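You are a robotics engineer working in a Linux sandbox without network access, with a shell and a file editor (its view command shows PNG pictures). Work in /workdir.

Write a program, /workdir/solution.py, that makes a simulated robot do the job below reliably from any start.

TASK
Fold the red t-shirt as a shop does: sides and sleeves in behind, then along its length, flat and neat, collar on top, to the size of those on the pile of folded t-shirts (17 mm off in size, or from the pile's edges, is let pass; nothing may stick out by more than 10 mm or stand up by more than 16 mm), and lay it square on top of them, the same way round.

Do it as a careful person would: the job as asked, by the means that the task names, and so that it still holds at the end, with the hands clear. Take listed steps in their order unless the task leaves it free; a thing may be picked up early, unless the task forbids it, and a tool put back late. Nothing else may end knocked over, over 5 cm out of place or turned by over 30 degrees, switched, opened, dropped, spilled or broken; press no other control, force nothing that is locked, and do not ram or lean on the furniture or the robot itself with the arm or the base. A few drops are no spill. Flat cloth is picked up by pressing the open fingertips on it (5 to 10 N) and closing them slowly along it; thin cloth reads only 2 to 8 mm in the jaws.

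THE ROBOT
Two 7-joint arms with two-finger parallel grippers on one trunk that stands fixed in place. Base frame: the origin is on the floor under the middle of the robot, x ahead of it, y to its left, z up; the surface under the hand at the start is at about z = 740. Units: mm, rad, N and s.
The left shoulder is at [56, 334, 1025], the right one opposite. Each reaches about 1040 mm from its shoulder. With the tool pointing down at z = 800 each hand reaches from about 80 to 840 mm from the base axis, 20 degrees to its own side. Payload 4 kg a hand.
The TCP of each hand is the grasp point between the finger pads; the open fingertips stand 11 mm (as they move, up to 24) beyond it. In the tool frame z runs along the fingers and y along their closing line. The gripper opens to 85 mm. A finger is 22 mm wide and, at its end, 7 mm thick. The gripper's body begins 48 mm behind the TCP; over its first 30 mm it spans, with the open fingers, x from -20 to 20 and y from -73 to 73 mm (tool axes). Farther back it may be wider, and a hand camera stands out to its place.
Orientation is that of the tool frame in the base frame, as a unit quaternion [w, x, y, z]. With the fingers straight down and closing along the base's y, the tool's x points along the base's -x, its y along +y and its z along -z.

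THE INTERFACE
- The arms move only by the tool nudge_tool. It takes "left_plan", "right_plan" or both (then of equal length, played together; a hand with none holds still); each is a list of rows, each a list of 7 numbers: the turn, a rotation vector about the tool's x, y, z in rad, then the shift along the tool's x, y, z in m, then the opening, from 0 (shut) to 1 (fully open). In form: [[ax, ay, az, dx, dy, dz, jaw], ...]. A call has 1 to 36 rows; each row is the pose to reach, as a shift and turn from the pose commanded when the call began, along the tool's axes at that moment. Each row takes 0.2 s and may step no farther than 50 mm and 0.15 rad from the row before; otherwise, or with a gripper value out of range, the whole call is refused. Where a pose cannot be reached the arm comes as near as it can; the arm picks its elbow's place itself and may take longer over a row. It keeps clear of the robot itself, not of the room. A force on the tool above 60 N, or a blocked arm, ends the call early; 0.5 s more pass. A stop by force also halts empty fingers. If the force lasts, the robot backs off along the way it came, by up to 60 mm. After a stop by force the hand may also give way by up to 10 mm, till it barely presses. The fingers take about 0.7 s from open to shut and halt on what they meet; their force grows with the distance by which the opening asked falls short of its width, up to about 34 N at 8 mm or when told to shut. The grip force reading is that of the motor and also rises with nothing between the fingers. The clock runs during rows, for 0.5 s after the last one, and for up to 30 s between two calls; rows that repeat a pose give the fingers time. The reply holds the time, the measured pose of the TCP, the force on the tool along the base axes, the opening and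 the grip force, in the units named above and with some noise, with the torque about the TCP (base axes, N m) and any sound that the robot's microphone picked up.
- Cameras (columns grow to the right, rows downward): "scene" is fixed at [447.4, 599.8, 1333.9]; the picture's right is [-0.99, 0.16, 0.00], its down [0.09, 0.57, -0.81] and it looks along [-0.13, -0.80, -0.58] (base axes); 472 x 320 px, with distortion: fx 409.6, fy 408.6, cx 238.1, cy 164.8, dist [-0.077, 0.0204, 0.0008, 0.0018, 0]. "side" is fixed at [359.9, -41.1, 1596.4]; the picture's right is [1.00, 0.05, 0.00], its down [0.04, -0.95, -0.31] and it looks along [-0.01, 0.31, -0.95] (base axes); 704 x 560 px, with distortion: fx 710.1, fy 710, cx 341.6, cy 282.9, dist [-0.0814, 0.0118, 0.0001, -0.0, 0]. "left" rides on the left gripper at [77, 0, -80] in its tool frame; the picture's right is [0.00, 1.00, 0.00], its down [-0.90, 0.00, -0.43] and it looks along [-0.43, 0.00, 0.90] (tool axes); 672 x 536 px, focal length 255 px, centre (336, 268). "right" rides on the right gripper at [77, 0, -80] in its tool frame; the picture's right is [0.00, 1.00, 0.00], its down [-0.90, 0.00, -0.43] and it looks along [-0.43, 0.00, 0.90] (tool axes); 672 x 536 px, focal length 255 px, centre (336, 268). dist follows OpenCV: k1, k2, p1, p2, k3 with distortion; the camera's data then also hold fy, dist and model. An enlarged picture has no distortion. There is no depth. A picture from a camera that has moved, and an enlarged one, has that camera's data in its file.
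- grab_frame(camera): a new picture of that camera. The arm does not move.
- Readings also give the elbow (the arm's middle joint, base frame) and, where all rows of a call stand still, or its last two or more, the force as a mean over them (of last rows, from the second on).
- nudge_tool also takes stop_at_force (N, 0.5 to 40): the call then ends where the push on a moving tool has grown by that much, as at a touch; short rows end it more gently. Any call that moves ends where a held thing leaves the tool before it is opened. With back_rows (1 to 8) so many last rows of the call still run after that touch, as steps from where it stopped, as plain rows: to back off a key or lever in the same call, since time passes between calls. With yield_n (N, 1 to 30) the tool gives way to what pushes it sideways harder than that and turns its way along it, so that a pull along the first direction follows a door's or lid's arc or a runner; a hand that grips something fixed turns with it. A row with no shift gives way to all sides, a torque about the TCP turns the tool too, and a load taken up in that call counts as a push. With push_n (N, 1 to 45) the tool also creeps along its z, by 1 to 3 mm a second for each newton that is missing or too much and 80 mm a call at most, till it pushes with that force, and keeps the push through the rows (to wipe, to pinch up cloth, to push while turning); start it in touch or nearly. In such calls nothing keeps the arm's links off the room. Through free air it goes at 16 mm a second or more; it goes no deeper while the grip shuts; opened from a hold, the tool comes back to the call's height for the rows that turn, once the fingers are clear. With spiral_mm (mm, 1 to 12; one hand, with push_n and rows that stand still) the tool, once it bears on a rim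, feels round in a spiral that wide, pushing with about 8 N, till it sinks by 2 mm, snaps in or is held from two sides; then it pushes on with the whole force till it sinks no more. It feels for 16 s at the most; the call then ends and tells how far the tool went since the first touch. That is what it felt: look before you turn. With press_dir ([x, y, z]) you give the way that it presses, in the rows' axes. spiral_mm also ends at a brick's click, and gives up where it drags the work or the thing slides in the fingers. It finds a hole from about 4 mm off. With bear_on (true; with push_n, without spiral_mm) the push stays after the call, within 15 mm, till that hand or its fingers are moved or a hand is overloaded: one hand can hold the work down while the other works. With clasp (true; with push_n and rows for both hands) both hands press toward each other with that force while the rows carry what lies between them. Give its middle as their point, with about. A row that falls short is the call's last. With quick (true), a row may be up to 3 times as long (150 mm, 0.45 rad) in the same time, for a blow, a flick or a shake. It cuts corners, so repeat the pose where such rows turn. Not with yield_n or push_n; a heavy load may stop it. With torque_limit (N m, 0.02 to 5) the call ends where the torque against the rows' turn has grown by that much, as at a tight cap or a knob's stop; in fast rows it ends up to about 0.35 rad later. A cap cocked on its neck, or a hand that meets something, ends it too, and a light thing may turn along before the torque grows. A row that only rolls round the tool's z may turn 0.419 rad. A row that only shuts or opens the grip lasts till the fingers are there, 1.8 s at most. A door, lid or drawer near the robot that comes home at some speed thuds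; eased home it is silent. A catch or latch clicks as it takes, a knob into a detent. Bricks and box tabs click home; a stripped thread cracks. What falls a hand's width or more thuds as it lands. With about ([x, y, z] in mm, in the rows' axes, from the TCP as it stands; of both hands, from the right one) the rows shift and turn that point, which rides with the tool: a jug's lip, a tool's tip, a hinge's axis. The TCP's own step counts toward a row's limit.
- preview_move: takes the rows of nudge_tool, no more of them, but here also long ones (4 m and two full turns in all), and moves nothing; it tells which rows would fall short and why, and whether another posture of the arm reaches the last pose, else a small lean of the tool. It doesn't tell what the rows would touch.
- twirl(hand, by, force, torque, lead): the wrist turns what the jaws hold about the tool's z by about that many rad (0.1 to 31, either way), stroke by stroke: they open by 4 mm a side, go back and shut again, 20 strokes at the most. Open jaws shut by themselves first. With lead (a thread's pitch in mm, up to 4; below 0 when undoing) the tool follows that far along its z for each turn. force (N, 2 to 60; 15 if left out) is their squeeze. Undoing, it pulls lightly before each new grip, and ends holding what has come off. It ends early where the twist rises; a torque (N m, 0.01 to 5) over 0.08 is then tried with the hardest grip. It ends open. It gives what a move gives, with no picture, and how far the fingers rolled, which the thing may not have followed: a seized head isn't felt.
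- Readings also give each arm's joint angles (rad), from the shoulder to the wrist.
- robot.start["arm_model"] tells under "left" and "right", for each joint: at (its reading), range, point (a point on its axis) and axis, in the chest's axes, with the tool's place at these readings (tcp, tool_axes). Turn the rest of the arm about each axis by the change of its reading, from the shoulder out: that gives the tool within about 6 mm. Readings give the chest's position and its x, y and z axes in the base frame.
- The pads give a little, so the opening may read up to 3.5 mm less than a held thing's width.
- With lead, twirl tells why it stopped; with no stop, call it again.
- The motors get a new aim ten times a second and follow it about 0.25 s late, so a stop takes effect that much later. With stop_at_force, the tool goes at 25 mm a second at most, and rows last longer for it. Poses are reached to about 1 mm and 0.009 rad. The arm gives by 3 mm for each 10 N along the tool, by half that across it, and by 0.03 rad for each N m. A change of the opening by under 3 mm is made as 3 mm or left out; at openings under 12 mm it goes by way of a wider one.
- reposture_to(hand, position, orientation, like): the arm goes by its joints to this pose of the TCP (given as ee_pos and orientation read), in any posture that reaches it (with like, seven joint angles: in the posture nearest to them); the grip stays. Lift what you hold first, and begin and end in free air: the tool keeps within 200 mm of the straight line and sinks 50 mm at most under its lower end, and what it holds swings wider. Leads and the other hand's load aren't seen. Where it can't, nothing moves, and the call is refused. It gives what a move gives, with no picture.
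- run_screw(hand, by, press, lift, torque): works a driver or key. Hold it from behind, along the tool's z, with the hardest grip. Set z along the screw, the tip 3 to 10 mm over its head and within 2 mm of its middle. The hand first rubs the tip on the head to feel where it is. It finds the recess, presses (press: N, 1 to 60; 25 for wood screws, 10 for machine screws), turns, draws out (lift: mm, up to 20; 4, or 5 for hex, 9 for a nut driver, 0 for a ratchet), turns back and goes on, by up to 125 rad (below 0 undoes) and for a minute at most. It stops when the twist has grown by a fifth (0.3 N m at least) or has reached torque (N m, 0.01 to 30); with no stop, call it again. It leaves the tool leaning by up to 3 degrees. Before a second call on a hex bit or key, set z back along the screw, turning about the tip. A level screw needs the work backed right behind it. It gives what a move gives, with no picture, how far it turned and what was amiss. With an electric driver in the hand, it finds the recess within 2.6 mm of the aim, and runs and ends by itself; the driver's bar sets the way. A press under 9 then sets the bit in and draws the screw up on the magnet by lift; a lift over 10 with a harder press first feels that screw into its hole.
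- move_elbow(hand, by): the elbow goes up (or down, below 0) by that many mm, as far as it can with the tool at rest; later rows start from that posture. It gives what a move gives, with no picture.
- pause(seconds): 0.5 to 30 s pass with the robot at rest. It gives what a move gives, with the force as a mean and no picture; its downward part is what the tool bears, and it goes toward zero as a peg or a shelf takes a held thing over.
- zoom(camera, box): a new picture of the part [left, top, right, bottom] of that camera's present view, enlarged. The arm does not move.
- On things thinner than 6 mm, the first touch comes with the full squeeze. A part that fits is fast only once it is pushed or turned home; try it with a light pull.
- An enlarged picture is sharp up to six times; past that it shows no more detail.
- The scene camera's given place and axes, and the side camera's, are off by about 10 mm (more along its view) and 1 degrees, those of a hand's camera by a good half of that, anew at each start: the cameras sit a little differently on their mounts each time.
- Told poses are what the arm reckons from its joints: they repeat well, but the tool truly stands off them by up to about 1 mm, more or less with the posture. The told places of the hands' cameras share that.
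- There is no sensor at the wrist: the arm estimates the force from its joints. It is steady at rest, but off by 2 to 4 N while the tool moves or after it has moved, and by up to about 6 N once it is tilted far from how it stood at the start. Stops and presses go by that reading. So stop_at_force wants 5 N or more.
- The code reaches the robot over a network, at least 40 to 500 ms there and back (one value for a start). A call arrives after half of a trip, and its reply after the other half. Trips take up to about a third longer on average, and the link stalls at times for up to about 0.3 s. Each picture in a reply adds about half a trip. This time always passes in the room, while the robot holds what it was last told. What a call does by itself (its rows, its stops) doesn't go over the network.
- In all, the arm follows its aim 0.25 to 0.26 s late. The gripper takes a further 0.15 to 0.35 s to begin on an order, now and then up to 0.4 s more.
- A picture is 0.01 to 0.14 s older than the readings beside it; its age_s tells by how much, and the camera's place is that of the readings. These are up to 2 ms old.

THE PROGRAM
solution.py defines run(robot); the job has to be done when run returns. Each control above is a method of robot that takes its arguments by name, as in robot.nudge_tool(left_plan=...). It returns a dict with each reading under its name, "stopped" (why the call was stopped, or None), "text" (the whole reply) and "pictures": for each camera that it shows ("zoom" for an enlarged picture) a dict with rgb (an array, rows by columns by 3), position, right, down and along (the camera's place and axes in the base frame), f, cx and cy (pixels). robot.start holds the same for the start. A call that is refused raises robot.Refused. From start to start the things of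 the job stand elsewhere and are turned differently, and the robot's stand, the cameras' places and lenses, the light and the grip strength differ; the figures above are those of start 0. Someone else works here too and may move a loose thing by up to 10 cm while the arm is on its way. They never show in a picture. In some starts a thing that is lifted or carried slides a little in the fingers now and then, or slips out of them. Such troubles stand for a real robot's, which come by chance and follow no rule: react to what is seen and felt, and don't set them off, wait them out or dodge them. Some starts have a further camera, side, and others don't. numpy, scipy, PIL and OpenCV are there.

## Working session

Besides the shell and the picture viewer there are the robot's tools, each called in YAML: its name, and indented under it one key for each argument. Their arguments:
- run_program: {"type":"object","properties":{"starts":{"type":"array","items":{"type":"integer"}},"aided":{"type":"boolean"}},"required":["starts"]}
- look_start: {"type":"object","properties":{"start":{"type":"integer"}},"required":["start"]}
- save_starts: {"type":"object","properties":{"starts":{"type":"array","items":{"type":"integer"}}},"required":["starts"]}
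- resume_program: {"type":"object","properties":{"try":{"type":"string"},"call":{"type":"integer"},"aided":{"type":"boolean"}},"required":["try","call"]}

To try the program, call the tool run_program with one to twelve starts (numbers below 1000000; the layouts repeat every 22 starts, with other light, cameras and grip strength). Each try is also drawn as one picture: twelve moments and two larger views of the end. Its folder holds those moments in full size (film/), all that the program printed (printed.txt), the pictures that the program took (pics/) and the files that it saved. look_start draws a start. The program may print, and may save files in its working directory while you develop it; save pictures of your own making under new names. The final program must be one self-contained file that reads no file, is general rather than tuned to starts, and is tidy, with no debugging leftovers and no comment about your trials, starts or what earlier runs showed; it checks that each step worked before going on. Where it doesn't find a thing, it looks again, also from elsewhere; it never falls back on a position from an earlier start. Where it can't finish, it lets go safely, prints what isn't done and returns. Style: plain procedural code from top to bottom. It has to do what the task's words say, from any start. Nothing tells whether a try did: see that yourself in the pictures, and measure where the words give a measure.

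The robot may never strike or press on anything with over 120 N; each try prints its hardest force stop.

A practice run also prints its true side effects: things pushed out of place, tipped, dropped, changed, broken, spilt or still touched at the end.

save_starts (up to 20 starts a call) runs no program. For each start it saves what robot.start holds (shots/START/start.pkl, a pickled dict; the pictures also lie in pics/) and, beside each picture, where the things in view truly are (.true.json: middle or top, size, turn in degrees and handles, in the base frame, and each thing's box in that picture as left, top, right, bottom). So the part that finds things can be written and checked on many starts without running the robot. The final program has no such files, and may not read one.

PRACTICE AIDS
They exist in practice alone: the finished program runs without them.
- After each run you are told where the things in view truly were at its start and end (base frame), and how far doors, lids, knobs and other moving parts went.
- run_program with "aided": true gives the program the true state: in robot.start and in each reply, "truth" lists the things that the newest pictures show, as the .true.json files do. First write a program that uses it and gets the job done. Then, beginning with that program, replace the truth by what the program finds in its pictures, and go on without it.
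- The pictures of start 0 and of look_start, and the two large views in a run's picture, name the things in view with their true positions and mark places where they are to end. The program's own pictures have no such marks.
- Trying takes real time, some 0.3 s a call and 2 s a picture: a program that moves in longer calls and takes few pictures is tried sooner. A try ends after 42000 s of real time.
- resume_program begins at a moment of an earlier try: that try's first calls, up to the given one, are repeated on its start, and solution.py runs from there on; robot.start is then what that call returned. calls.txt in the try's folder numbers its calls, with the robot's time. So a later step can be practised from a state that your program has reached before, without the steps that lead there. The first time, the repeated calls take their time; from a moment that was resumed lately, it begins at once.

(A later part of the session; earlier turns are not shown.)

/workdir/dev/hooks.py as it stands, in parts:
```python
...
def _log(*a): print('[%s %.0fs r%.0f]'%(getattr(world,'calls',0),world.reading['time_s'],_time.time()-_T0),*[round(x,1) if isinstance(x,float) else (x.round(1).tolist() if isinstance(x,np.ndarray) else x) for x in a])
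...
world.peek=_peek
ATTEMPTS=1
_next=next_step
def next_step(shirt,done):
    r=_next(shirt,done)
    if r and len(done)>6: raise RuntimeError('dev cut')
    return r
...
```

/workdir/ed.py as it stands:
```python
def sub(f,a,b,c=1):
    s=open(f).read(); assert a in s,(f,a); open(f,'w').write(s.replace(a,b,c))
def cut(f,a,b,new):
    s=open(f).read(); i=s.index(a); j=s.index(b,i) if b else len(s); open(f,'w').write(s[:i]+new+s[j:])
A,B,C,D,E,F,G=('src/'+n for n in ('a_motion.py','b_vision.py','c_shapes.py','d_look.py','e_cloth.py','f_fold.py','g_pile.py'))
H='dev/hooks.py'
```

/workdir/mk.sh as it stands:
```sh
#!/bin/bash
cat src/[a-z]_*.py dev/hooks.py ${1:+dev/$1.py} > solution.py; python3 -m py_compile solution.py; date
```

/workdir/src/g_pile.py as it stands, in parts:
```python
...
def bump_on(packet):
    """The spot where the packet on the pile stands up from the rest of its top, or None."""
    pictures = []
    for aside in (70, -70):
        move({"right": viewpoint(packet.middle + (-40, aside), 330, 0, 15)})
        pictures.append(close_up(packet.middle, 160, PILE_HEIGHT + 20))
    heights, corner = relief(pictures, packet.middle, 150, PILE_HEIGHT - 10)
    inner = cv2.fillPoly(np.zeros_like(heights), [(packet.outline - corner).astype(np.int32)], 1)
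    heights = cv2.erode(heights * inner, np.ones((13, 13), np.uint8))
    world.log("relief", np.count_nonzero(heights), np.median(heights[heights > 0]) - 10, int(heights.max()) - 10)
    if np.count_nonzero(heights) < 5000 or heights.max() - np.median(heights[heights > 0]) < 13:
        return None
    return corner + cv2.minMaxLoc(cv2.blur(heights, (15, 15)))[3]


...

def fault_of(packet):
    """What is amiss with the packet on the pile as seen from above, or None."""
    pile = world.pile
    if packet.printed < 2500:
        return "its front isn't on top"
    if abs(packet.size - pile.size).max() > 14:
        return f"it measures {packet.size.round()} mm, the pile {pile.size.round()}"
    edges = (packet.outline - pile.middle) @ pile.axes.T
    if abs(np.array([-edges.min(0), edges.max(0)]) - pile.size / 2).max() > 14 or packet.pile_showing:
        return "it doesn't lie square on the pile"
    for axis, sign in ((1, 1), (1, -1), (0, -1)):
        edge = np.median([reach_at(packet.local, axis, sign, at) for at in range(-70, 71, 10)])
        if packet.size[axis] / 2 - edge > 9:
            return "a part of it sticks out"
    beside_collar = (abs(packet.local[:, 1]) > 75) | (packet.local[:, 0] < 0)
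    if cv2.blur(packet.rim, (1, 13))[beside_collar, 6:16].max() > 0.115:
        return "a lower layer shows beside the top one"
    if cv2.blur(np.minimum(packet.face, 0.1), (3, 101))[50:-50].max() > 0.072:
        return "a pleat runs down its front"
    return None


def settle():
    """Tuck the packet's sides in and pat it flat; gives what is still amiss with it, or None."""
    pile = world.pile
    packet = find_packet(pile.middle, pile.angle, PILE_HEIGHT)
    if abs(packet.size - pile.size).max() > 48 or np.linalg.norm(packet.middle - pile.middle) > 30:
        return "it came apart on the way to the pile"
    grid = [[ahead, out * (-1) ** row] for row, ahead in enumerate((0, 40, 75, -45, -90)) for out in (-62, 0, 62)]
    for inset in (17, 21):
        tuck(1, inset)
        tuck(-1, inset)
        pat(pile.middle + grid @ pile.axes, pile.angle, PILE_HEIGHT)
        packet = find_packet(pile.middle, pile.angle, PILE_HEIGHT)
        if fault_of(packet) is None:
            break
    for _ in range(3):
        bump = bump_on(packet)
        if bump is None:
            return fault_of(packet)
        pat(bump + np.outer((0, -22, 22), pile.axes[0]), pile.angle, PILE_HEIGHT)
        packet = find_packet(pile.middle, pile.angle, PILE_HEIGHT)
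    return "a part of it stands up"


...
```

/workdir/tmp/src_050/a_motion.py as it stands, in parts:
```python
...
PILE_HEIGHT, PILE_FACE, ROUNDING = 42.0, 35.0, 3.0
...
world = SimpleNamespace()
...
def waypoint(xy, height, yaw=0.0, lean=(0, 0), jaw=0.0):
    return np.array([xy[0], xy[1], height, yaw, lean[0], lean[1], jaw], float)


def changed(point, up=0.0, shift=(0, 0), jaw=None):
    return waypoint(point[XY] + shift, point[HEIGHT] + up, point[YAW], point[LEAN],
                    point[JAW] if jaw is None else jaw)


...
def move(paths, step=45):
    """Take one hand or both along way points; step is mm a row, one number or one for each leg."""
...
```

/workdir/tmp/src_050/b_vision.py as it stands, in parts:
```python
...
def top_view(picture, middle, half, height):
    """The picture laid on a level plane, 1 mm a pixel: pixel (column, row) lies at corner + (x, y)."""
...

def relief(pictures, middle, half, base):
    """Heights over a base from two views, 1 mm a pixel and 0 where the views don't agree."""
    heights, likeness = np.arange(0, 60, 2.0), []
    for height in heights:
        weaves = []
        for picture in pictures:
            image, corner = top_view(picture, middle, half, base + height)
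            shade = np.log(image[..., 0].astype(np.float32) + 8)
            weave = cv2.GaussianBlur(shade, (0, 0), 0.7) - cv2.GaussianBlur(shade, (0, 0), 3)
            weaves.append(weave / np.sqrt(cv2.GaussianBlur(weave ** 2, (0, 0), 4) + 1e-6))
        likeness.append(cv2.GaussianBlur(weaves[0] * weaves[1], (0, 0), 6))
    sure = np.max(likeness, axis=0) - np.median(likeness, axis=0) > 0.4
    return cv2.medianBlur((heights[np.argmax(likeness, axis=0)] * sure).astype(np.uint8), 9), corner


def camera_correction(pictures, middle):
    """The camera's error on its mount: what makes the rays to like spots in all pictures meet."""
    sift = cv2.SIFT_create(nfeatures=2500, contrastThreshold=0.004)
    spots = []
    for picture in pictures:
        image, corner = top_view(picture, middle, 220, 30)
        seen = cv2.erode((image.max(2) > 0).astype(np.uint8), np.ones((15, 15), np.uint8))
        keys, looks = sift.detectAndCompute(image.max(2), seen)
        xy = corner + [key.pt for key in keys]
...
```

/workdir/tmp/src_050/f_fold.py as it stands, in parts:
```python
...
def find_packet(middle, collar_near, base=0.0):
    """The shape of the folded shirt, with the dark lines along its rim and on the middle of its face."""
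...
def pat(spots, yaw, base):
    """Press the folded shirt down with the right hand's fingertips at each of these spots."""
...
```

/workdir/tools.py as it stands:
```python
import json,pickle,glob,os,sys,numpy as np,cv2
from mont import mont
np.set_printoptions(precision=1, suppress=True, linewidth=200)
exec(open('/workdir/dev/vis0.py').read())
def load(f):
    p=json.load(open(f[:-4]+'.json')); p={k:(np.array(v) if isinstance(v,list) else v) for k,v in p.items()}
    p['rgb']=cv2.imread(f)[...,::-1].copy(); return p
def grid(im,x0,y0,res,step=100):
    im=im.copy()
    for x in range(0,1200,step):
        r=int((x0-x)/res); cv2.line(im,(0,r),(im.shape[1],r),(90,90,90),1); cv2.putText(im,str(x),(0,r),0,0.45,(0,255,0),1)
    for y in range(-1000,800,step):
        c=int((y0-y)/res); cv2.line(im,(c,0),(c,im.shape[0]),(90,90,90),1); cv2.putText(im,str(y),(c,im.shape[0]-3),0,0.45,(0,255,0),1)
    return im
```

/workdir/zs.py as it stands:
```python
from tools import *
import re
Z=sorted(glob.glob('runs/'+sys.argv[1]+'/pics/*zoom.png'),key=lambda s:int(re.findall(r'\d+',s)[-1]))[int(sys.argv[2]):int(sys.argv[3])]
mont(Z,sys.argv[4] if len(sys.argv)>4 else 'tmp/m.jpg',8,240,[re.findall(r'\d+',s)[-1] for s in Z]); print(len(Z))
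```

```bash
cd /workdir && cat > tmp/e.py <<'EOF'
from ed import *
cut(B,'def relief(','def camera_correction','''def relief(pictures, middle, half, base):
    """Heights over a base from two views side by side, 1 mm a pixel and 0 where the views don't agree."""
    def weave_in(picture, height):
        shade = np.log(top_view(picture, middle, half, base + height)[0][..., 0].astype(np.float32) + 8)
        weave = cv2.GaussianBlur(shade, (0, 0), 0.7) - cv2.GaussianBlur(shade, (0, 0), 3)
        return weave / np.sqrt(cv2.GaussianBlur(weave ** 2, (0, 0), 4) + 1e-6)

    heights = np.arange(0, 60, 2.0)
    weaves = [[weave_in(picture, height) for picture in pictures] for height in heights]
    by_offset = (np.array([cv2.GaussianBlur(a * np.roll(b, offset, 1), (0, 0), 6) for a, b in weaves])
                 for offset in range(-3, 4))
    likeness = max(by_offset, key=lambda layers: layers.max(0).sum())
    sure = likeness.max(0) - np.median(likeness, axis=0) > 0.4
    return cv2.medianBlur((heights[likeness.argmax(0)] * sure).astype(np.uint8), 9), np.round(middle - half)


''')
sub(G,'''    if np.count_nonzero(heights) < 5000 or heights.max() - np.median(heights[heights > 0]) < 13:
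        return None
''','''    seen = heights[heights > 0] - 10.0
    if len(seen) < 5000 or seen.max() - min(np.median(seen), PILE_HEIGHT / 2) < 13:
        return None
''')
sub(G,'def fault_of(','''def square_fold():
    """Push the packet's fold back where it hangs over the pile's end."""
    pile, path = world.pile, []
    for out in (-50, 50):
        inside = waypoint(pile.middle + [-pile.size[0] / 2 - 3, out] @ pile.axes, PILE_HEIGHT + 3, pile.angle, jaw=0.5)
        outside = changed(inside, shift=-35 * pile.axes[0])
        path += [outside, inside, inside, outside]
    move({"right": changed(path[0], 50)})
    move({"right": path + [changed(path[-1], 70)]}, 18)


def fault_of(''')
sub(G,'''        pat(pile.middle + grid @ pile.axes, pile.angle, PILE_HEIGHT)
''','''        pat(pile.middle + grid @ pile.axes, pile.angle, PILE_HEIGHT)
        square_fold()
''')
sub(H,'ATTEMPTS=1\n','''ATTEMPTS=1
_sq=square_fold
def square_fold():
    bump_on(find_packet(world.pile.middle,world.pile.angle,PILE_HEIGHT)); _log('square_fold'); _sq()
''')
EOF
python3 tmp/e.py; time python3 chk.py '050_start44[034]' 444=565,-525,-59; ./mk.sh;  timeout 550 python3 dry.py 2>&1 | cut -c1-220 | tail -24
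```

```text
440 L0 size [235. 190.] edges over pile (fold,right,collar,left) [ 8.  3.  1. -3.] turn 1.3 thick med/max 20.0 28 pleat 0.050
443 L3 size [235. 196.] edges over pile (fold,right,collar,left) [ 6.  7. -1.  1.] turn 1.6 thick med/max 24.0 34 pleat 0.044
444 L4 size [238. 199.] edges over pile (fold,right,collar,left) [14.  5. -3.  6.] turn 1.9 thick med/max 26.0 34 pleat 0.051
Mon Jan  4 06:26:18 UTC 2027
0 [530 105] [[(30, 12), (24, 12), (12, 6), (21, 6), (24, 6)], None] {'look_down': (127, 14, 39, [619, 366, 923], [386, 303, 933])} {'look_down': 165, 'turn_over': 148, 'carry_packet': 165}
1 [585 105] [[(21, 63), (15, 63), (12, 51), (21, 45), (18, 42)], None] {} {'look_down': 165, 'turn_over': 143, 'carry_packet': 165}
2 [530 105] [[(51, 9), (48, 9), (27, 6), (21, 6), (27, 6)], None] {'look_down': (127, 14, 39, [619, 366, 923], [386, 303, 933])} {'look_down': 165, 'turn_over': 148, 'carry_packet': 165}
3 [530. 109.] [[(30, 6), (27, 6), (12, 6), (6, 6), (3, 6)], None] {'look_down': (127, 13, 39, [619, 370, 923], [385, 306, 933])} {'look_down': 141, 'turn_over': 148}
4 [530.  98.] [[(9, 54), (15, 51), (12, 45), (12, 42), (9, 42)], None] {'look_down': (128, 14, 39, [619, 358, 923], [386, 298, 933])} {'look_down': 165, 'turn_over': 147, 'carry_packet': 165}
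5 [530 105] [[(57, 9), (57, 6), (33, 6), (21, 6), (27, 6)], None] {'look_down': (127, 14, 39, [619, 366, 923], [386, 303, 933])} {'look_down': 165, 'turn_over': 148, 'carry_packet': 142}
6 [530. -10.] [[(30, 51), (18, 51), (24, 39), (21, 33), (21, 33)], None] {} {'look_down': 165, 'turn_over': 144, 'carry_packet': 165}
7 [585. 134.] [[(54, 6), (51, 9), (30, 6), (21, 6), (27, 6)], None] {'look_down': (134, 14, 39, [674, 395, 923], [431, 319, 930])} {'turn_over': 143}
8 [530 105] [[(18, 9), (18, 6), (12, 6), (3, 6), (3, 6)], None] {'look_down': (127, 14, 39, [619, 366, 923], [386, 303, 933])} {'look_down': 165, 'turn_over': 148, 'carry_packet': 165}
9 [530.  48.] [('slide', array([-3., 80.])), [(57, 27), (57, 24), (42, 6), (21, 6), (27, 6)], None, ('slide', array([  3., -80.]))] {} {'look_down': 165, 'turn_over': 146, 'carry_packet': 154}
10 [530 105] [[(45, 27), (39, 27), (33, 15), (21, 9), (12, 9)], None] {'look_down': (127, 14, 39, [619, 366, 923], [386, 303, 933])} {'look_down': 165, 'turn_over': 148, 'carry_packet': 165}
11 [585 105] [[(21, 51), (24, 48), (24, 36), (21, 30), (24, 27)], None] {} {'look_down': 165, 'turn_over': 143, 'carry_packet': 165}
12 [530. 100.] [[(9, 27), (9, 24), (6, 18), (15, 18), (3, 18)], None] {'look_down': (129, 13, 39, [619, 361, 923], [386, 299, 933])} {'look_down': 165, 'turn_over': 147, 'carry_packet': 165}
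13 [585 105] [[(57, 21), (57, 18), (39, 6), (21, 6), (27, 6)], None] {} {'look_down': 165, 'turn_over': 143, 'carry_packet': 153}
14 [ 530. -154.] [('slide', array([ 15., 280.])), [(57, 30), (57, 24), (42, 6), (21, 6), (18, 6)], None, ('slide', array([ -15., -280.]))] {} {'look_down': 165, 'turn_over': 151, 'carry_packet': 159}
15 [530 105] [[(33, 33), (39, 30), (18, 24), (21, 18), (27, 15)], None] {'look_down': (127, 14, 39, [619, 366, 923], [386, 303, 933])} {'look_down': 165, 'turn_over': 148, 'carry_packet': 165}
16 [585 105] [[(54, 48), (54, 45), (51, 18), (36, 9), (30, 6)], None] {} {'look_down': 165, 'turn_over': 143, 'carry_packet': 165}
17 [530 105] [[(54, 27), (54, 24), (42, 9), (24, 6), (24, 6)], None] {'look_down': (127, 14, 39, [619, 366, 923], [386, 303, 933])} {'look_down': 165, 'turn_over': 148, 'carry_packet': 165}
18 [585 105] [[(30, 54), (33, 51), (30, 36), (21, 27), (27, 24)], None] {} {'look_down': 165, 'turn_over': 143, 'carry_packet': 165}
19 [530 105] [[(39, 48), (30, 48), (30, 33), (24, 24), (27, 21)], None] {'look_down': (127, 14, 39, [619, 366, 923], [386, 303, 933])} {'look_down': 165, 'turn_over': 148, 'carry_packet': 165}
20 [530 105] [[(57, 27), (57, 24), (42, 9), (24, 6), (21, 6)], None] {'look_down': (127, 14, 39, [619, 366, 923], [386, 303, 933])} {'look_down': 161, 'turn_over': 148, 'carry_packet': 165}
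21 [530 105] [[(48, 21), (42, 21), (30, 12), (21, 6), (27, 6)], None] {'look_down': (127, 14, 39, [619, 366, 923], [386, 303, 933])} {'look_down': 165, 'turn_over': 148, 'carry_packet': 165}
real	0m3.077s
user	0m3.243s
sys	0m0.277s
```

View /workdir/tmp/m.jpg

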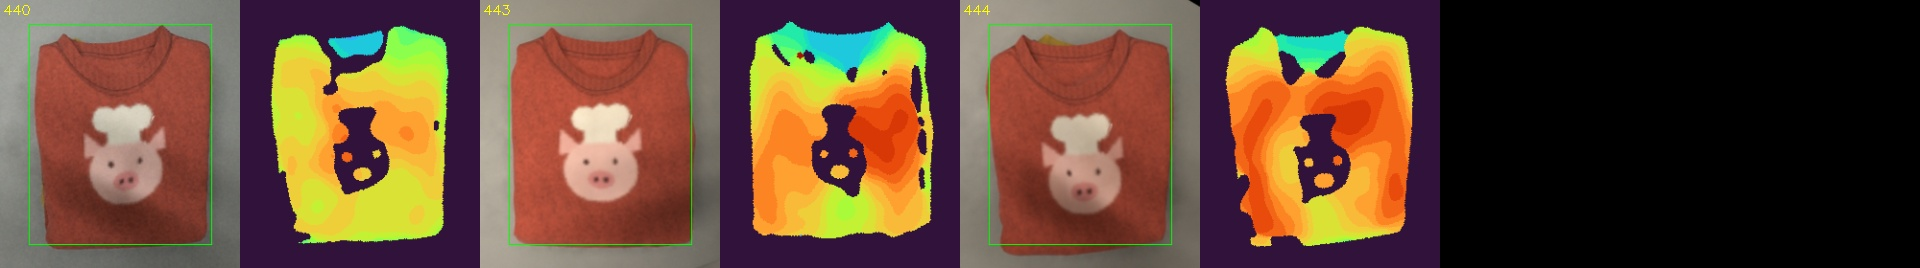

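```bash
cd /workdir && cat > tmp/e.py <<'EOF'
from ed import *
sub(G,'''    seen = heights[heights > 0] - 10.0
    if len(seen) < 5000 or seen.max() - min(np.median(seen), PILE_HEIGHT / 2) < 13:
''','''    if np.count_nonzero(heights) < 5000 or heights.max() - np.median(heights[heights > 0]) < 13:
''')
EOF
python3 tmp/e.py; ./mk.sh; python3 -c "print([(s,s%22) for s in [201,202,*range(210,220)]])"
```

```text
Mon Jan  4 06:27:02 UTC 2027
[(201, 3), (202, 4), (210, 12), (211, 13), (212, 14), (213, 15), (214, 16), (215, 17), (216, 18), (217, 19), (218, 20), (219, 21)]
```

run_program:
  starts: [201,202,210,211,212,213,214,215,216,217,218,219]
  aided: true

```text
start 201: the program ran to its end; ended at 293 s after 106 calls; force stops 0; side effects: none; picture: runs/051_start201/film.png
truly, at the start (base frame, mm): red t-shirt middle [553.0, 156.0, 762.0], its own corners (two of the hem, then the upper outer ends) [[501.0, 147.0, 745.0], [520.0, 157.0, 742.0], [593.0, 101.0, 741.0], [465.0, 231.0, 741.0]], the middle of its top edge [599.0, 202.0, 742.0], 23% lying open; folded teal t-shirt middle [441.0, -292.0, 771.0], turned -108.0 degrees; folded yellow t-shirt middle [451.0, -291.0, 750.0], turned -110.0 degrees
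truly, at the end (base frame, mm): red t-shirt middle [427.0, -289.0, 794.0], its own corners (two of the hem, then the upper outer ends) [[538.0, -266.0, 784.0], [509.0, -352.0, 792.0], [427.0, -330.0, 794.0], [458.0, -279.0, 793.0]], the middle of its top edge [531.0, -326.0, 783.0], 27% lying open; folded teal t-shirt middle [441.0, -292.0, 771.0], turned -108.0 degrees; folded yellow t-shirt middle [451.0, -291.0, 750.0], turned -110.0 degrees

start 202: the program ran to its end; ended at 366 s after 110 calls; force stops 0; side effects: none; picture: runs/051_start202/film.png
truly, at the start (base frame, mm): red t-shirt middle [546.0, -129.0, 762.0], its own corners (two of the hem, then the upper outer ends) [[499.0, -152.0, 745.0], [514.0, -137.0, 742.0], [600.0, -171.0, 741.0], [440.0, -82.0, 741.0]], the middle of its top edge [577.0, -71.0, 742.0], 22% lying open; folded teal t-shirt middle [576.0, -537.0, 771.0], turned -62.0 degrees; folded yellow t-shirt middle [583.0, -532.0, 750.0], turned -65.0 degrees
truly, at the end (base frame, mm): red t-shirt middle [567.0, -539.0, 793.0], its own corners (two of the hem, then the upper outer ends) [[623.0, -460.0, 784.0], [673.0, -548.0, 788.0], [649.0, -566.0, 802.0], [567.0, -503.0, 791.0]], the middle of its top edge [664.0, -480.0, 784.0], 28% lying open; folded teal t-shirt middle [576.0, -537.0, 771.0], turned -62.0 degrees; folded yellow t-shirt middle [583.0, -532.0, 750.0], turned -65.0 degrees

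start 210: the program ran to its end; ended at 333 s after 108 calls; force stops 0; side effects: none; picture: runs/051_start210/film.png
truly, at the start (base frame, mm): red t-shirt middle [518.0, -172.0, 762.0], its own corners (two of the hem, then the upper outer ends) [[467.0, -166.0, 745.0], [487.0, -162.0, 742.0], [540.0, -237.0, 741.0], [456.0, -75.0, 741.0]], the middle of its top edge [576.0, -141.0, 742.0], 23% lying open; folded teal t-shirt middle [465.0, -430.0, 771.0], turned -58.0 degrees; folded yellow t-shirt middle [470.0, -425.0, 750.0], turned -60.0 degrees
truly, at the end (base frame, mm): red t-shirt middle [452.0, -439.0, 793.0], its own corners (two of the hem, then the upper outer ends) [[517.0, -360.0, 789.0], [568.0, -426.0, 786.0], [493.0, -462.0, 791.0], [445.0, -398.0, 792.0]], the middle of its top edge [539.0, -372.0, 784.0], 27% lying open; folded teal t-shirt middle [465.0, -430.0, 771.0], turned -58.0 degrees; folded yellow t-shirt middle [470.0, -425.0, 750.0], turned -60.0 degrees

start 211: the program ran to its end; ended at 327 s after 106 calls; force stops 0; side effects: none; picture: runs/051_start211/film.png
truly, at the start (base frame, mm): red t-shirt middle [618.0, -124.0, 762.0], its own corners (two of the hem, then the upper outer ends) [[566.0, -124.0, 745.0], [586.0, -117.0, 742.0], [648.0, -186.0, 741.0], [545.0, -35.0, 741.0]], the middle of its top edge [672.0, -87.0, 742.0], 23% lying open; folded teal t-shirt middle [545.0, -408.0, 771.0], turned -113.0 degrees; folded yellow t-shirt middle [554.0, -404.0, 750.0], turned -116.0 degrees
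truly, at the end (base frame, mm): red t-shirt middle [538.0, -408.0, 793.0], its own corners (two of the hem, then the upper outer ends) [[619.0, -406.0, 787.0], [583.0, -490.0, 788.0], [534.0, -466.0, 799.0], [572.0, -420.0, 786.0]], the middle of its top edge [651.0, -452.0, 783.0], 29% lying open; folded teal t-shirt middle [545.0, -408.0, 771.0], turned -113.0 degrees; folded yellow t-shirt middle [554.0, -404.0, 750.0], turned -116.0 degrees

start 212: the program ran to its end; ended at 274 s after 77 calls; force stops 0; side effects: none; picture: runs/051_start212/film.png
truly, at the start (base frame, mm): red t-shirt middle [494.0, -371.0, 762.0], its own corners (two of the hem, then the upper outer ends) [[442.0, -364.0, 745.0], [463.0, -360.0, 742.0], [515.0, -437.0, 741.0], [434.0, -273.0, 741.0]], the middle of its top edge [552.0, -342.0, 742.0], 23% lying open; folded teal t-shirt middle [497.0, -727.0, 771.0], turned -115.0 degrees; folded yellow t-shirt middle [506.0, -722.0, 750.0], turned -118.0 degrees
truly, at the end (base frame, mm): red t-shirt middle [532.0, -138.0, 745.0], its own corners (two of the hem, then the upper outer ends) [[705.0, -350.0, 749.0], [401.0, -373.0, 750.0], [294.0, -61.0, 750.0], [667.0, -31.0, 741.0]], the middle of its top edge [518.0, 37.0, 742.0], 91% lying open

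start 213: the program ran to its end; ended at 322 s after 105 calls; force stops 0; side effects: none; picture: runs/051_start213/film.png
truly, at the start (base frame, mm): red t-shirt middle [523.0, -53.0, 762.0], its own corners (two of the hem, then the upper outer ends) [[471.0, -54.0, 745.0], [491.0, -47.0, 742.0], [554.0, -114.0, 741.0], [448.0, 34.0, 741.0]], the middle of its top edge [576.0, -15.0, 742.0], 23% lying open; folded teal t-shirt middle [611.0, -383.0, 771.0], turned -68.0 degrees; folded yellow t-shirt middle [619.0, -375.0, 750.0], turned -71.0 degrees
truly, at the end (base frame, mm): red t-shirt middle [604.0, -387.0, 793.0], its own corners (two of the hem, then the upper outer ends) [[668.0, -325.0, 784.0], [721.0, -422.0, 786.0], [662.0, -426.0, 790.0], [610.0, -352.0, 791.0]], the middle of its top edge [702.0, -339.0, 783.0], 28% lying open; folded teal t-shirt middle [611.0, -383.0, 771.0], turned -68.0 degrees; folded yellow t-shirt middle [619.0, -375.0, 750.0], turned -71.0 degrees

start 214: the program ran to its end; ended at 303 s after 103 calls; force stops 0; side effects: none; picture: runs/051_start214/film.png
truly, at the start (base frame, mm): red t-shirt middle [627.0, -117.0, 762.0], its own corners (two of the hem, then the upper outer ends) [[577.0, -129.0, 745.0], [594.0, -118.0, 742.0], [671.0, -169.0, 741.0], [534.0, -49.0, 741.0]], the middle of its top edge [670.0, -67.0, 742.0], 23% lying open; folded teal t-shirt middle [664.0, -405.0, 771.0], turned -92.0 degrees; folded yellow t-shirt middle [674.0, -403.0, 750.0], turned -94.0 degrees
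truly, at the end (base frame, mm): red t-shirt middle [661.0, -407.0, 793.0], its own corners (two of the hem, then the upper outer ends) [[761.0, -363.0, 786.0], [754.0, -462.0, 790.0], [695.0, -457.0, 798.0], [696.0, -360.0, 792.0]], the middle of its top edge [772.0, -404.0, 783.0], 28% lying open; folded teal t-shirt middle [664.0, -405.0, 771.0], turned -92.0 degrees; folded yellow t-shirt middle [674.0, -403.0, 750.0], turned -94.0 degrees

start 215: the program ran to its end; ended at 347 s after 116 calls; force stops 0; side effects: none; picture: runs/051_start215/film.png
truly, at the start (base frame, mm): red t-shirt middle [586.0, -8.0, 762.0], its own corners (two of the hem, then the upper outer ends) [[535.0, -20.0, 745.0], [553.0, -9.0, 742.0], [629.0, -61.0, 741.0], [494.0, 62.0, 741.0]], the middle of its top edge [630.0, 41.0, 742.0], 23% lying open; folded teal t-shirt middle [537.0, -431.0, 771.0], turned -97.0 degrees; folded yellow t-shirt middle [546.0, -435.0, 750.0], turned -100.0 degrees
truly, at the end (base frame, mm): red t-shirt middle [531.0, -431.0, 793.0], its own corners (two of the hem, then the upper outer ends) [[637.0, -392.0, 786.0], [607.0, -494.0, 786.0], [547.0, -492.0, 793.0], [576.0, -386.0, 791.0]], the middle of its top edge [644.0, -434.0, 783.0], 27% lying open; folded teal t-shirt middle [537.0, -431.0, 771.0], turned -97.0 degrees; folded yellow t-shirt middle [546.0, -435.0, 750.0], turned -100.0 degrees

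start 216: the program ran to its end; ended at 418 s after 131 calls; force stops 0; side effects: none; picture: runs/051_start216/film.png
truly, at the start (base frame, mm): red t-shirt middle [658.0, -118.0, 762.0], its own corners (two of the hem, then the upper outer ends) [[606.0, -125.0, 745.0], [625.0, -116.0, 742.0], [696.0, -174.0, 741.0], [571.0, -41.0, 741.0]], the middle of its top edge [705.0, -73.0, 742.0], 23% lying open; folded teal t-shirt middle [636.0, -457.0, 771.0], turned -79.0 degrees; folded yellow t-shirt middle [647.0, -445.0, 750.0], turned -82.0 degrees
truly, at the end (base frame, mm): red t-shirt middle [627.0, -464.0, 794.0], its own corners (two of the hem, then the upper outer ends) [[706.0, -407.0, 788.0], [731.0, -488.0, 789.0], [646.0, -449.0, 788.0], [647.0, -472.0, 799.0]], the middle of its top edge [740.0, -456.0, 783.0], 27% lying open; folded teal t-shirt middle [636.0, -457.0, 771.0], turned -79.0 degrees; folded yellow t-shirt middle [647.0, -445.0, 750.0], turned -82.0 degrees

start 217: the program ran to its end; ended at 250 s after 75 calls; force stops 0; side effects: none; picture: runs/051_start217/film.png
truly, at the start (base frame, mm): red t-shirt middle [548.0, -81.0, 762.0], its own corners (two of the hem, then the upper outer ends) [[498.0, -94.0, 745.0], [516.0, -83.0, 742.0], [593.0, -132.0, 741.0], [454.0, -14.0, 741.0]], the middle of its top edge [590.0, -30.0, 742.0], 23% lying open
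truly, at the end (base frame, mm): red t-shirt middle [529.0, 110.0, 747.0], its own corners (two of the hem, then the upper outer ends) [[712.0, -89.0, 751.0], [426.0, -123.0, 751.0], [383.0, 200.0, 742.0], [675.0, 228.0, 741.0]], the middle of its top edge [513.0, 297.0, 745.0], 82% lying open

start 218: the program ran to its end; ended at 356 s after 111 calls; force stops 0; side effects: none; picture: runs/051_start218/film.png
truly, at the start (base frame, mm): red t-shirt middle [562.0, 15.0, 762.0], its own corners (two of the hem, then the upper outer ends) [[513.0, -2.0, 745.0], [529.0, 10.0, 742.0], [610.0, -34.0, 741.0], [463.0, 74.0, 741.0]], the middle of its top edge [600.0, 68.0, 742.0], 23% lying open; folded teal t-shirt middle [526.0, -443.0, 771.0], turned -106.0 degrees; folded yellow t-shirt middle [536.0, -443.0, 750.0], turned -108.0 degrees
truly, at the end (base frame, mm): red t-shirt middle [524.0, -448.0, 793.0], its own corners (two of the hem, then the upper outer ends) [[617.0, -434.0, 788.0], [595.0, -524.0, 783.0], [532.0, -492.0, 790.0], [568.0, -443.0, 786.0]], the middle of its top edge [628.0, -496.0, 783.0], 29% lying open; folded teal t-shirt middle [526.0, -443.0, 771.0], turned -106.0 degrees; folded yellow t-shirt middle [536.0, -443.0, 750.0], turned -108.0 degrees

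start 219: the program ran to its end; ended at 300 s after 105 calls; force stops 0; side effects: none; picture: runs/051_start219/film.png
truly, at the start (base frame, mm): red t-shirt middle [579.0, 23.0, 762.0], its own corners (two of the hem, then the upper outer ends) [[529.0, 36.0, 745.0], [549.0, 37.0, 742.0], [593.0, -44.0, 741.0], [529.0, 127.0, 741.0]], the middle of its top edge [640.0, 46.0, 742.0], 23% lying open; folded teal t-shirt middle [572.0, -369.0, 771.0], turned -81.0 degrees; folded yellow t-shirt middle [583.0, -358.0, 750.0], turned -84.0 degrees
truly, at the end (base frame, mm): red t-shirt middle [564.0, -371.0, 794.0], its own corners (two of the hem, then the upper outer ends) [[638.0, -325.0, 786.0], [646.0, -406.0, 784.0], [586.0, -399.0, 798.0], [590.0, -339.0, 797.0]], the middle of its top edge [676.0, -347.0, 783.0], 28% lying open; folded teal t-shirt middle [572.0, -369.0, 771.0], turned -81.0 degrees; folded yellow t-shirt middle [583.0, -358.0, 750.0], turned -84.0 degrees
```

```bash
cd /workdir; python3 sm.py '051*' | sed 's/<square_fold>/|/g' | cut -c1-700; python3 so.py '051*'; python3 zs.py 051_start212 6 80 tmp/a.jpg;  python3 zs.py 051_start217 6 80 tmp/b.jpg; python3 -c "
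import cv2,numpy as np
cv2.imwrite('tmp/m2.jpg',np.vstack([cv2.imread('tmp/a.jpg'),cv2.imread('tmp/b.jpg')]))"
```

```text
201: L3 v0 D20 H32 first47[82,93] strip57 169/170/173 P67[224,183]^784 P86[225,188]^812 w[170,186,184] vs[-119,-92][104,94]1 <relief 22389 20 28> | P94[222,188]^812 w[171,186,184] vs[-116,-92][105,95]1 <relief 22114 20 28> <The red shirt lies folded on the pile.>
202: L4 v0 D20 H33 first48[86,86] strip58 174/170/171 P70[214,178]^778 P90[232,197]^814 w[163,187,195] vs[-119,-92][117,106]2 <relief 23176 18 28> | P98[230,197]^814 w[164,187,195] vs[-116,-93][117,106]2 <relief 22043 20 30> <The red shirt lies folded on the pile.>
210: L12 v0 D22 H34 first49[75,90] strip59 171/170/169 P69[224,176]^778 P88[230,189]^809 w[167,184,187] vs[-123,-96][109,94]2 <relief 22872 18 24> | P96[226,189]^812 w[170,185,187] vs[-120,-95][109,94]2 <relief 20426 18 26> <The red shirt lies folded on the pile.>
211: L13 v0 D20 H32 first47[87,87] strip57 171/171/178 P67[217,182]^778 P86[237,194]^812 w[173,187,194] vs[-117,-97][119,98]0 <relief 26161 20 30> | P94[236,194]^813 w[174,187,193] vs[-116,-96][119,97]0 <relief 25531 22 30> <The red shirt lies folded on the pile.>
212: L14 v0 D22 D34 T48 H54 X63 s70 <RuntimeError: dev cut>
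213: L15 v0 D18 H30 first45[87,85] strip55 173/170/172 P65[217,177]^779 P85[233,200]^810 w[168,188,198] vs[-119,-99][115,100]0 <relief 25245 20 24> | P93[231,200]^810 w[169,189,198] vs[-116,-99][115,100]0 <relief 24430 20 26> <The red shirt lies folded on the pile.>
214: L16 v0 D18 H31 first44[84,84] strip54 168/167/174 P64[222,175]^783 P83[232,192]^811 w[171,186,191] vs[-112,-99][119,93]0 <relief 21788 20 26> | P91[231,192]^811 w[171,186,191] vs[-111,-99][119,92]-0 <relief 23032 18 26> <The red shirt lies folded on the pile.>
215: L17 v0 D20 T32 H38 first53[79,87] strip63 170/171/175 P75[215,176]^778 P96[230,196]^811 w[175,187,191] vs[-113,-97][118,100]1 <relief 23692 20 28> | P104[230,196]^811 w[176,186,191] vs[-112,-97][118,100]1 <relief 23216 22 30> <The red shirt lies folded on the pile.>
216: L18 v0 D18 T30 H36 first51[89,85] strip61 166/166/165 P71[212,168]^786 P91[226,186]^815 w[164,185,173] vs[-114,-95][112,90]0 <relief 19831 14 26> | P111[226,181]^814 w[165,181,168] vs[-113,-93][113,89]0 <relief 18853 12 24> | P119[222,182]^815 w[167,181,167] vs[-109,-94][112,89]1 <relief 16446 14 24> <Not right yet: a lower layer shows beside the top one>
217: L19 v0 D20 D32 T44 H50 X59 s68 <RuntimeError: dev cut>
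218: L20 v0 D20 H33 first48[87,90] strip58 167/167/170 P70[219,176]^785 P91[232,195]^814 w[164,190,192] vs[-109,-104][123,90]-1 <relief 21631 18 30> | P99[232,194]^814 w[164,190,192] vs[-108,-104][123,90]-1 <relief 20007 18 30> <The red shirt lies folded on the pile.>
219: L21 v0 D18 H30 first45[90,88] strip55 169/168/169 P65[215,173]^788 P85[234,191]^813 w[169,184,188] vs[-113,-93][124,98]2 <relief 24723 18 30> | P93[233,192]^816 w[170,184,188] vs[-111,-93][123,98]2 <relief 23334 18 30> <The red shirt lies folded on the pile.>
10
9
```

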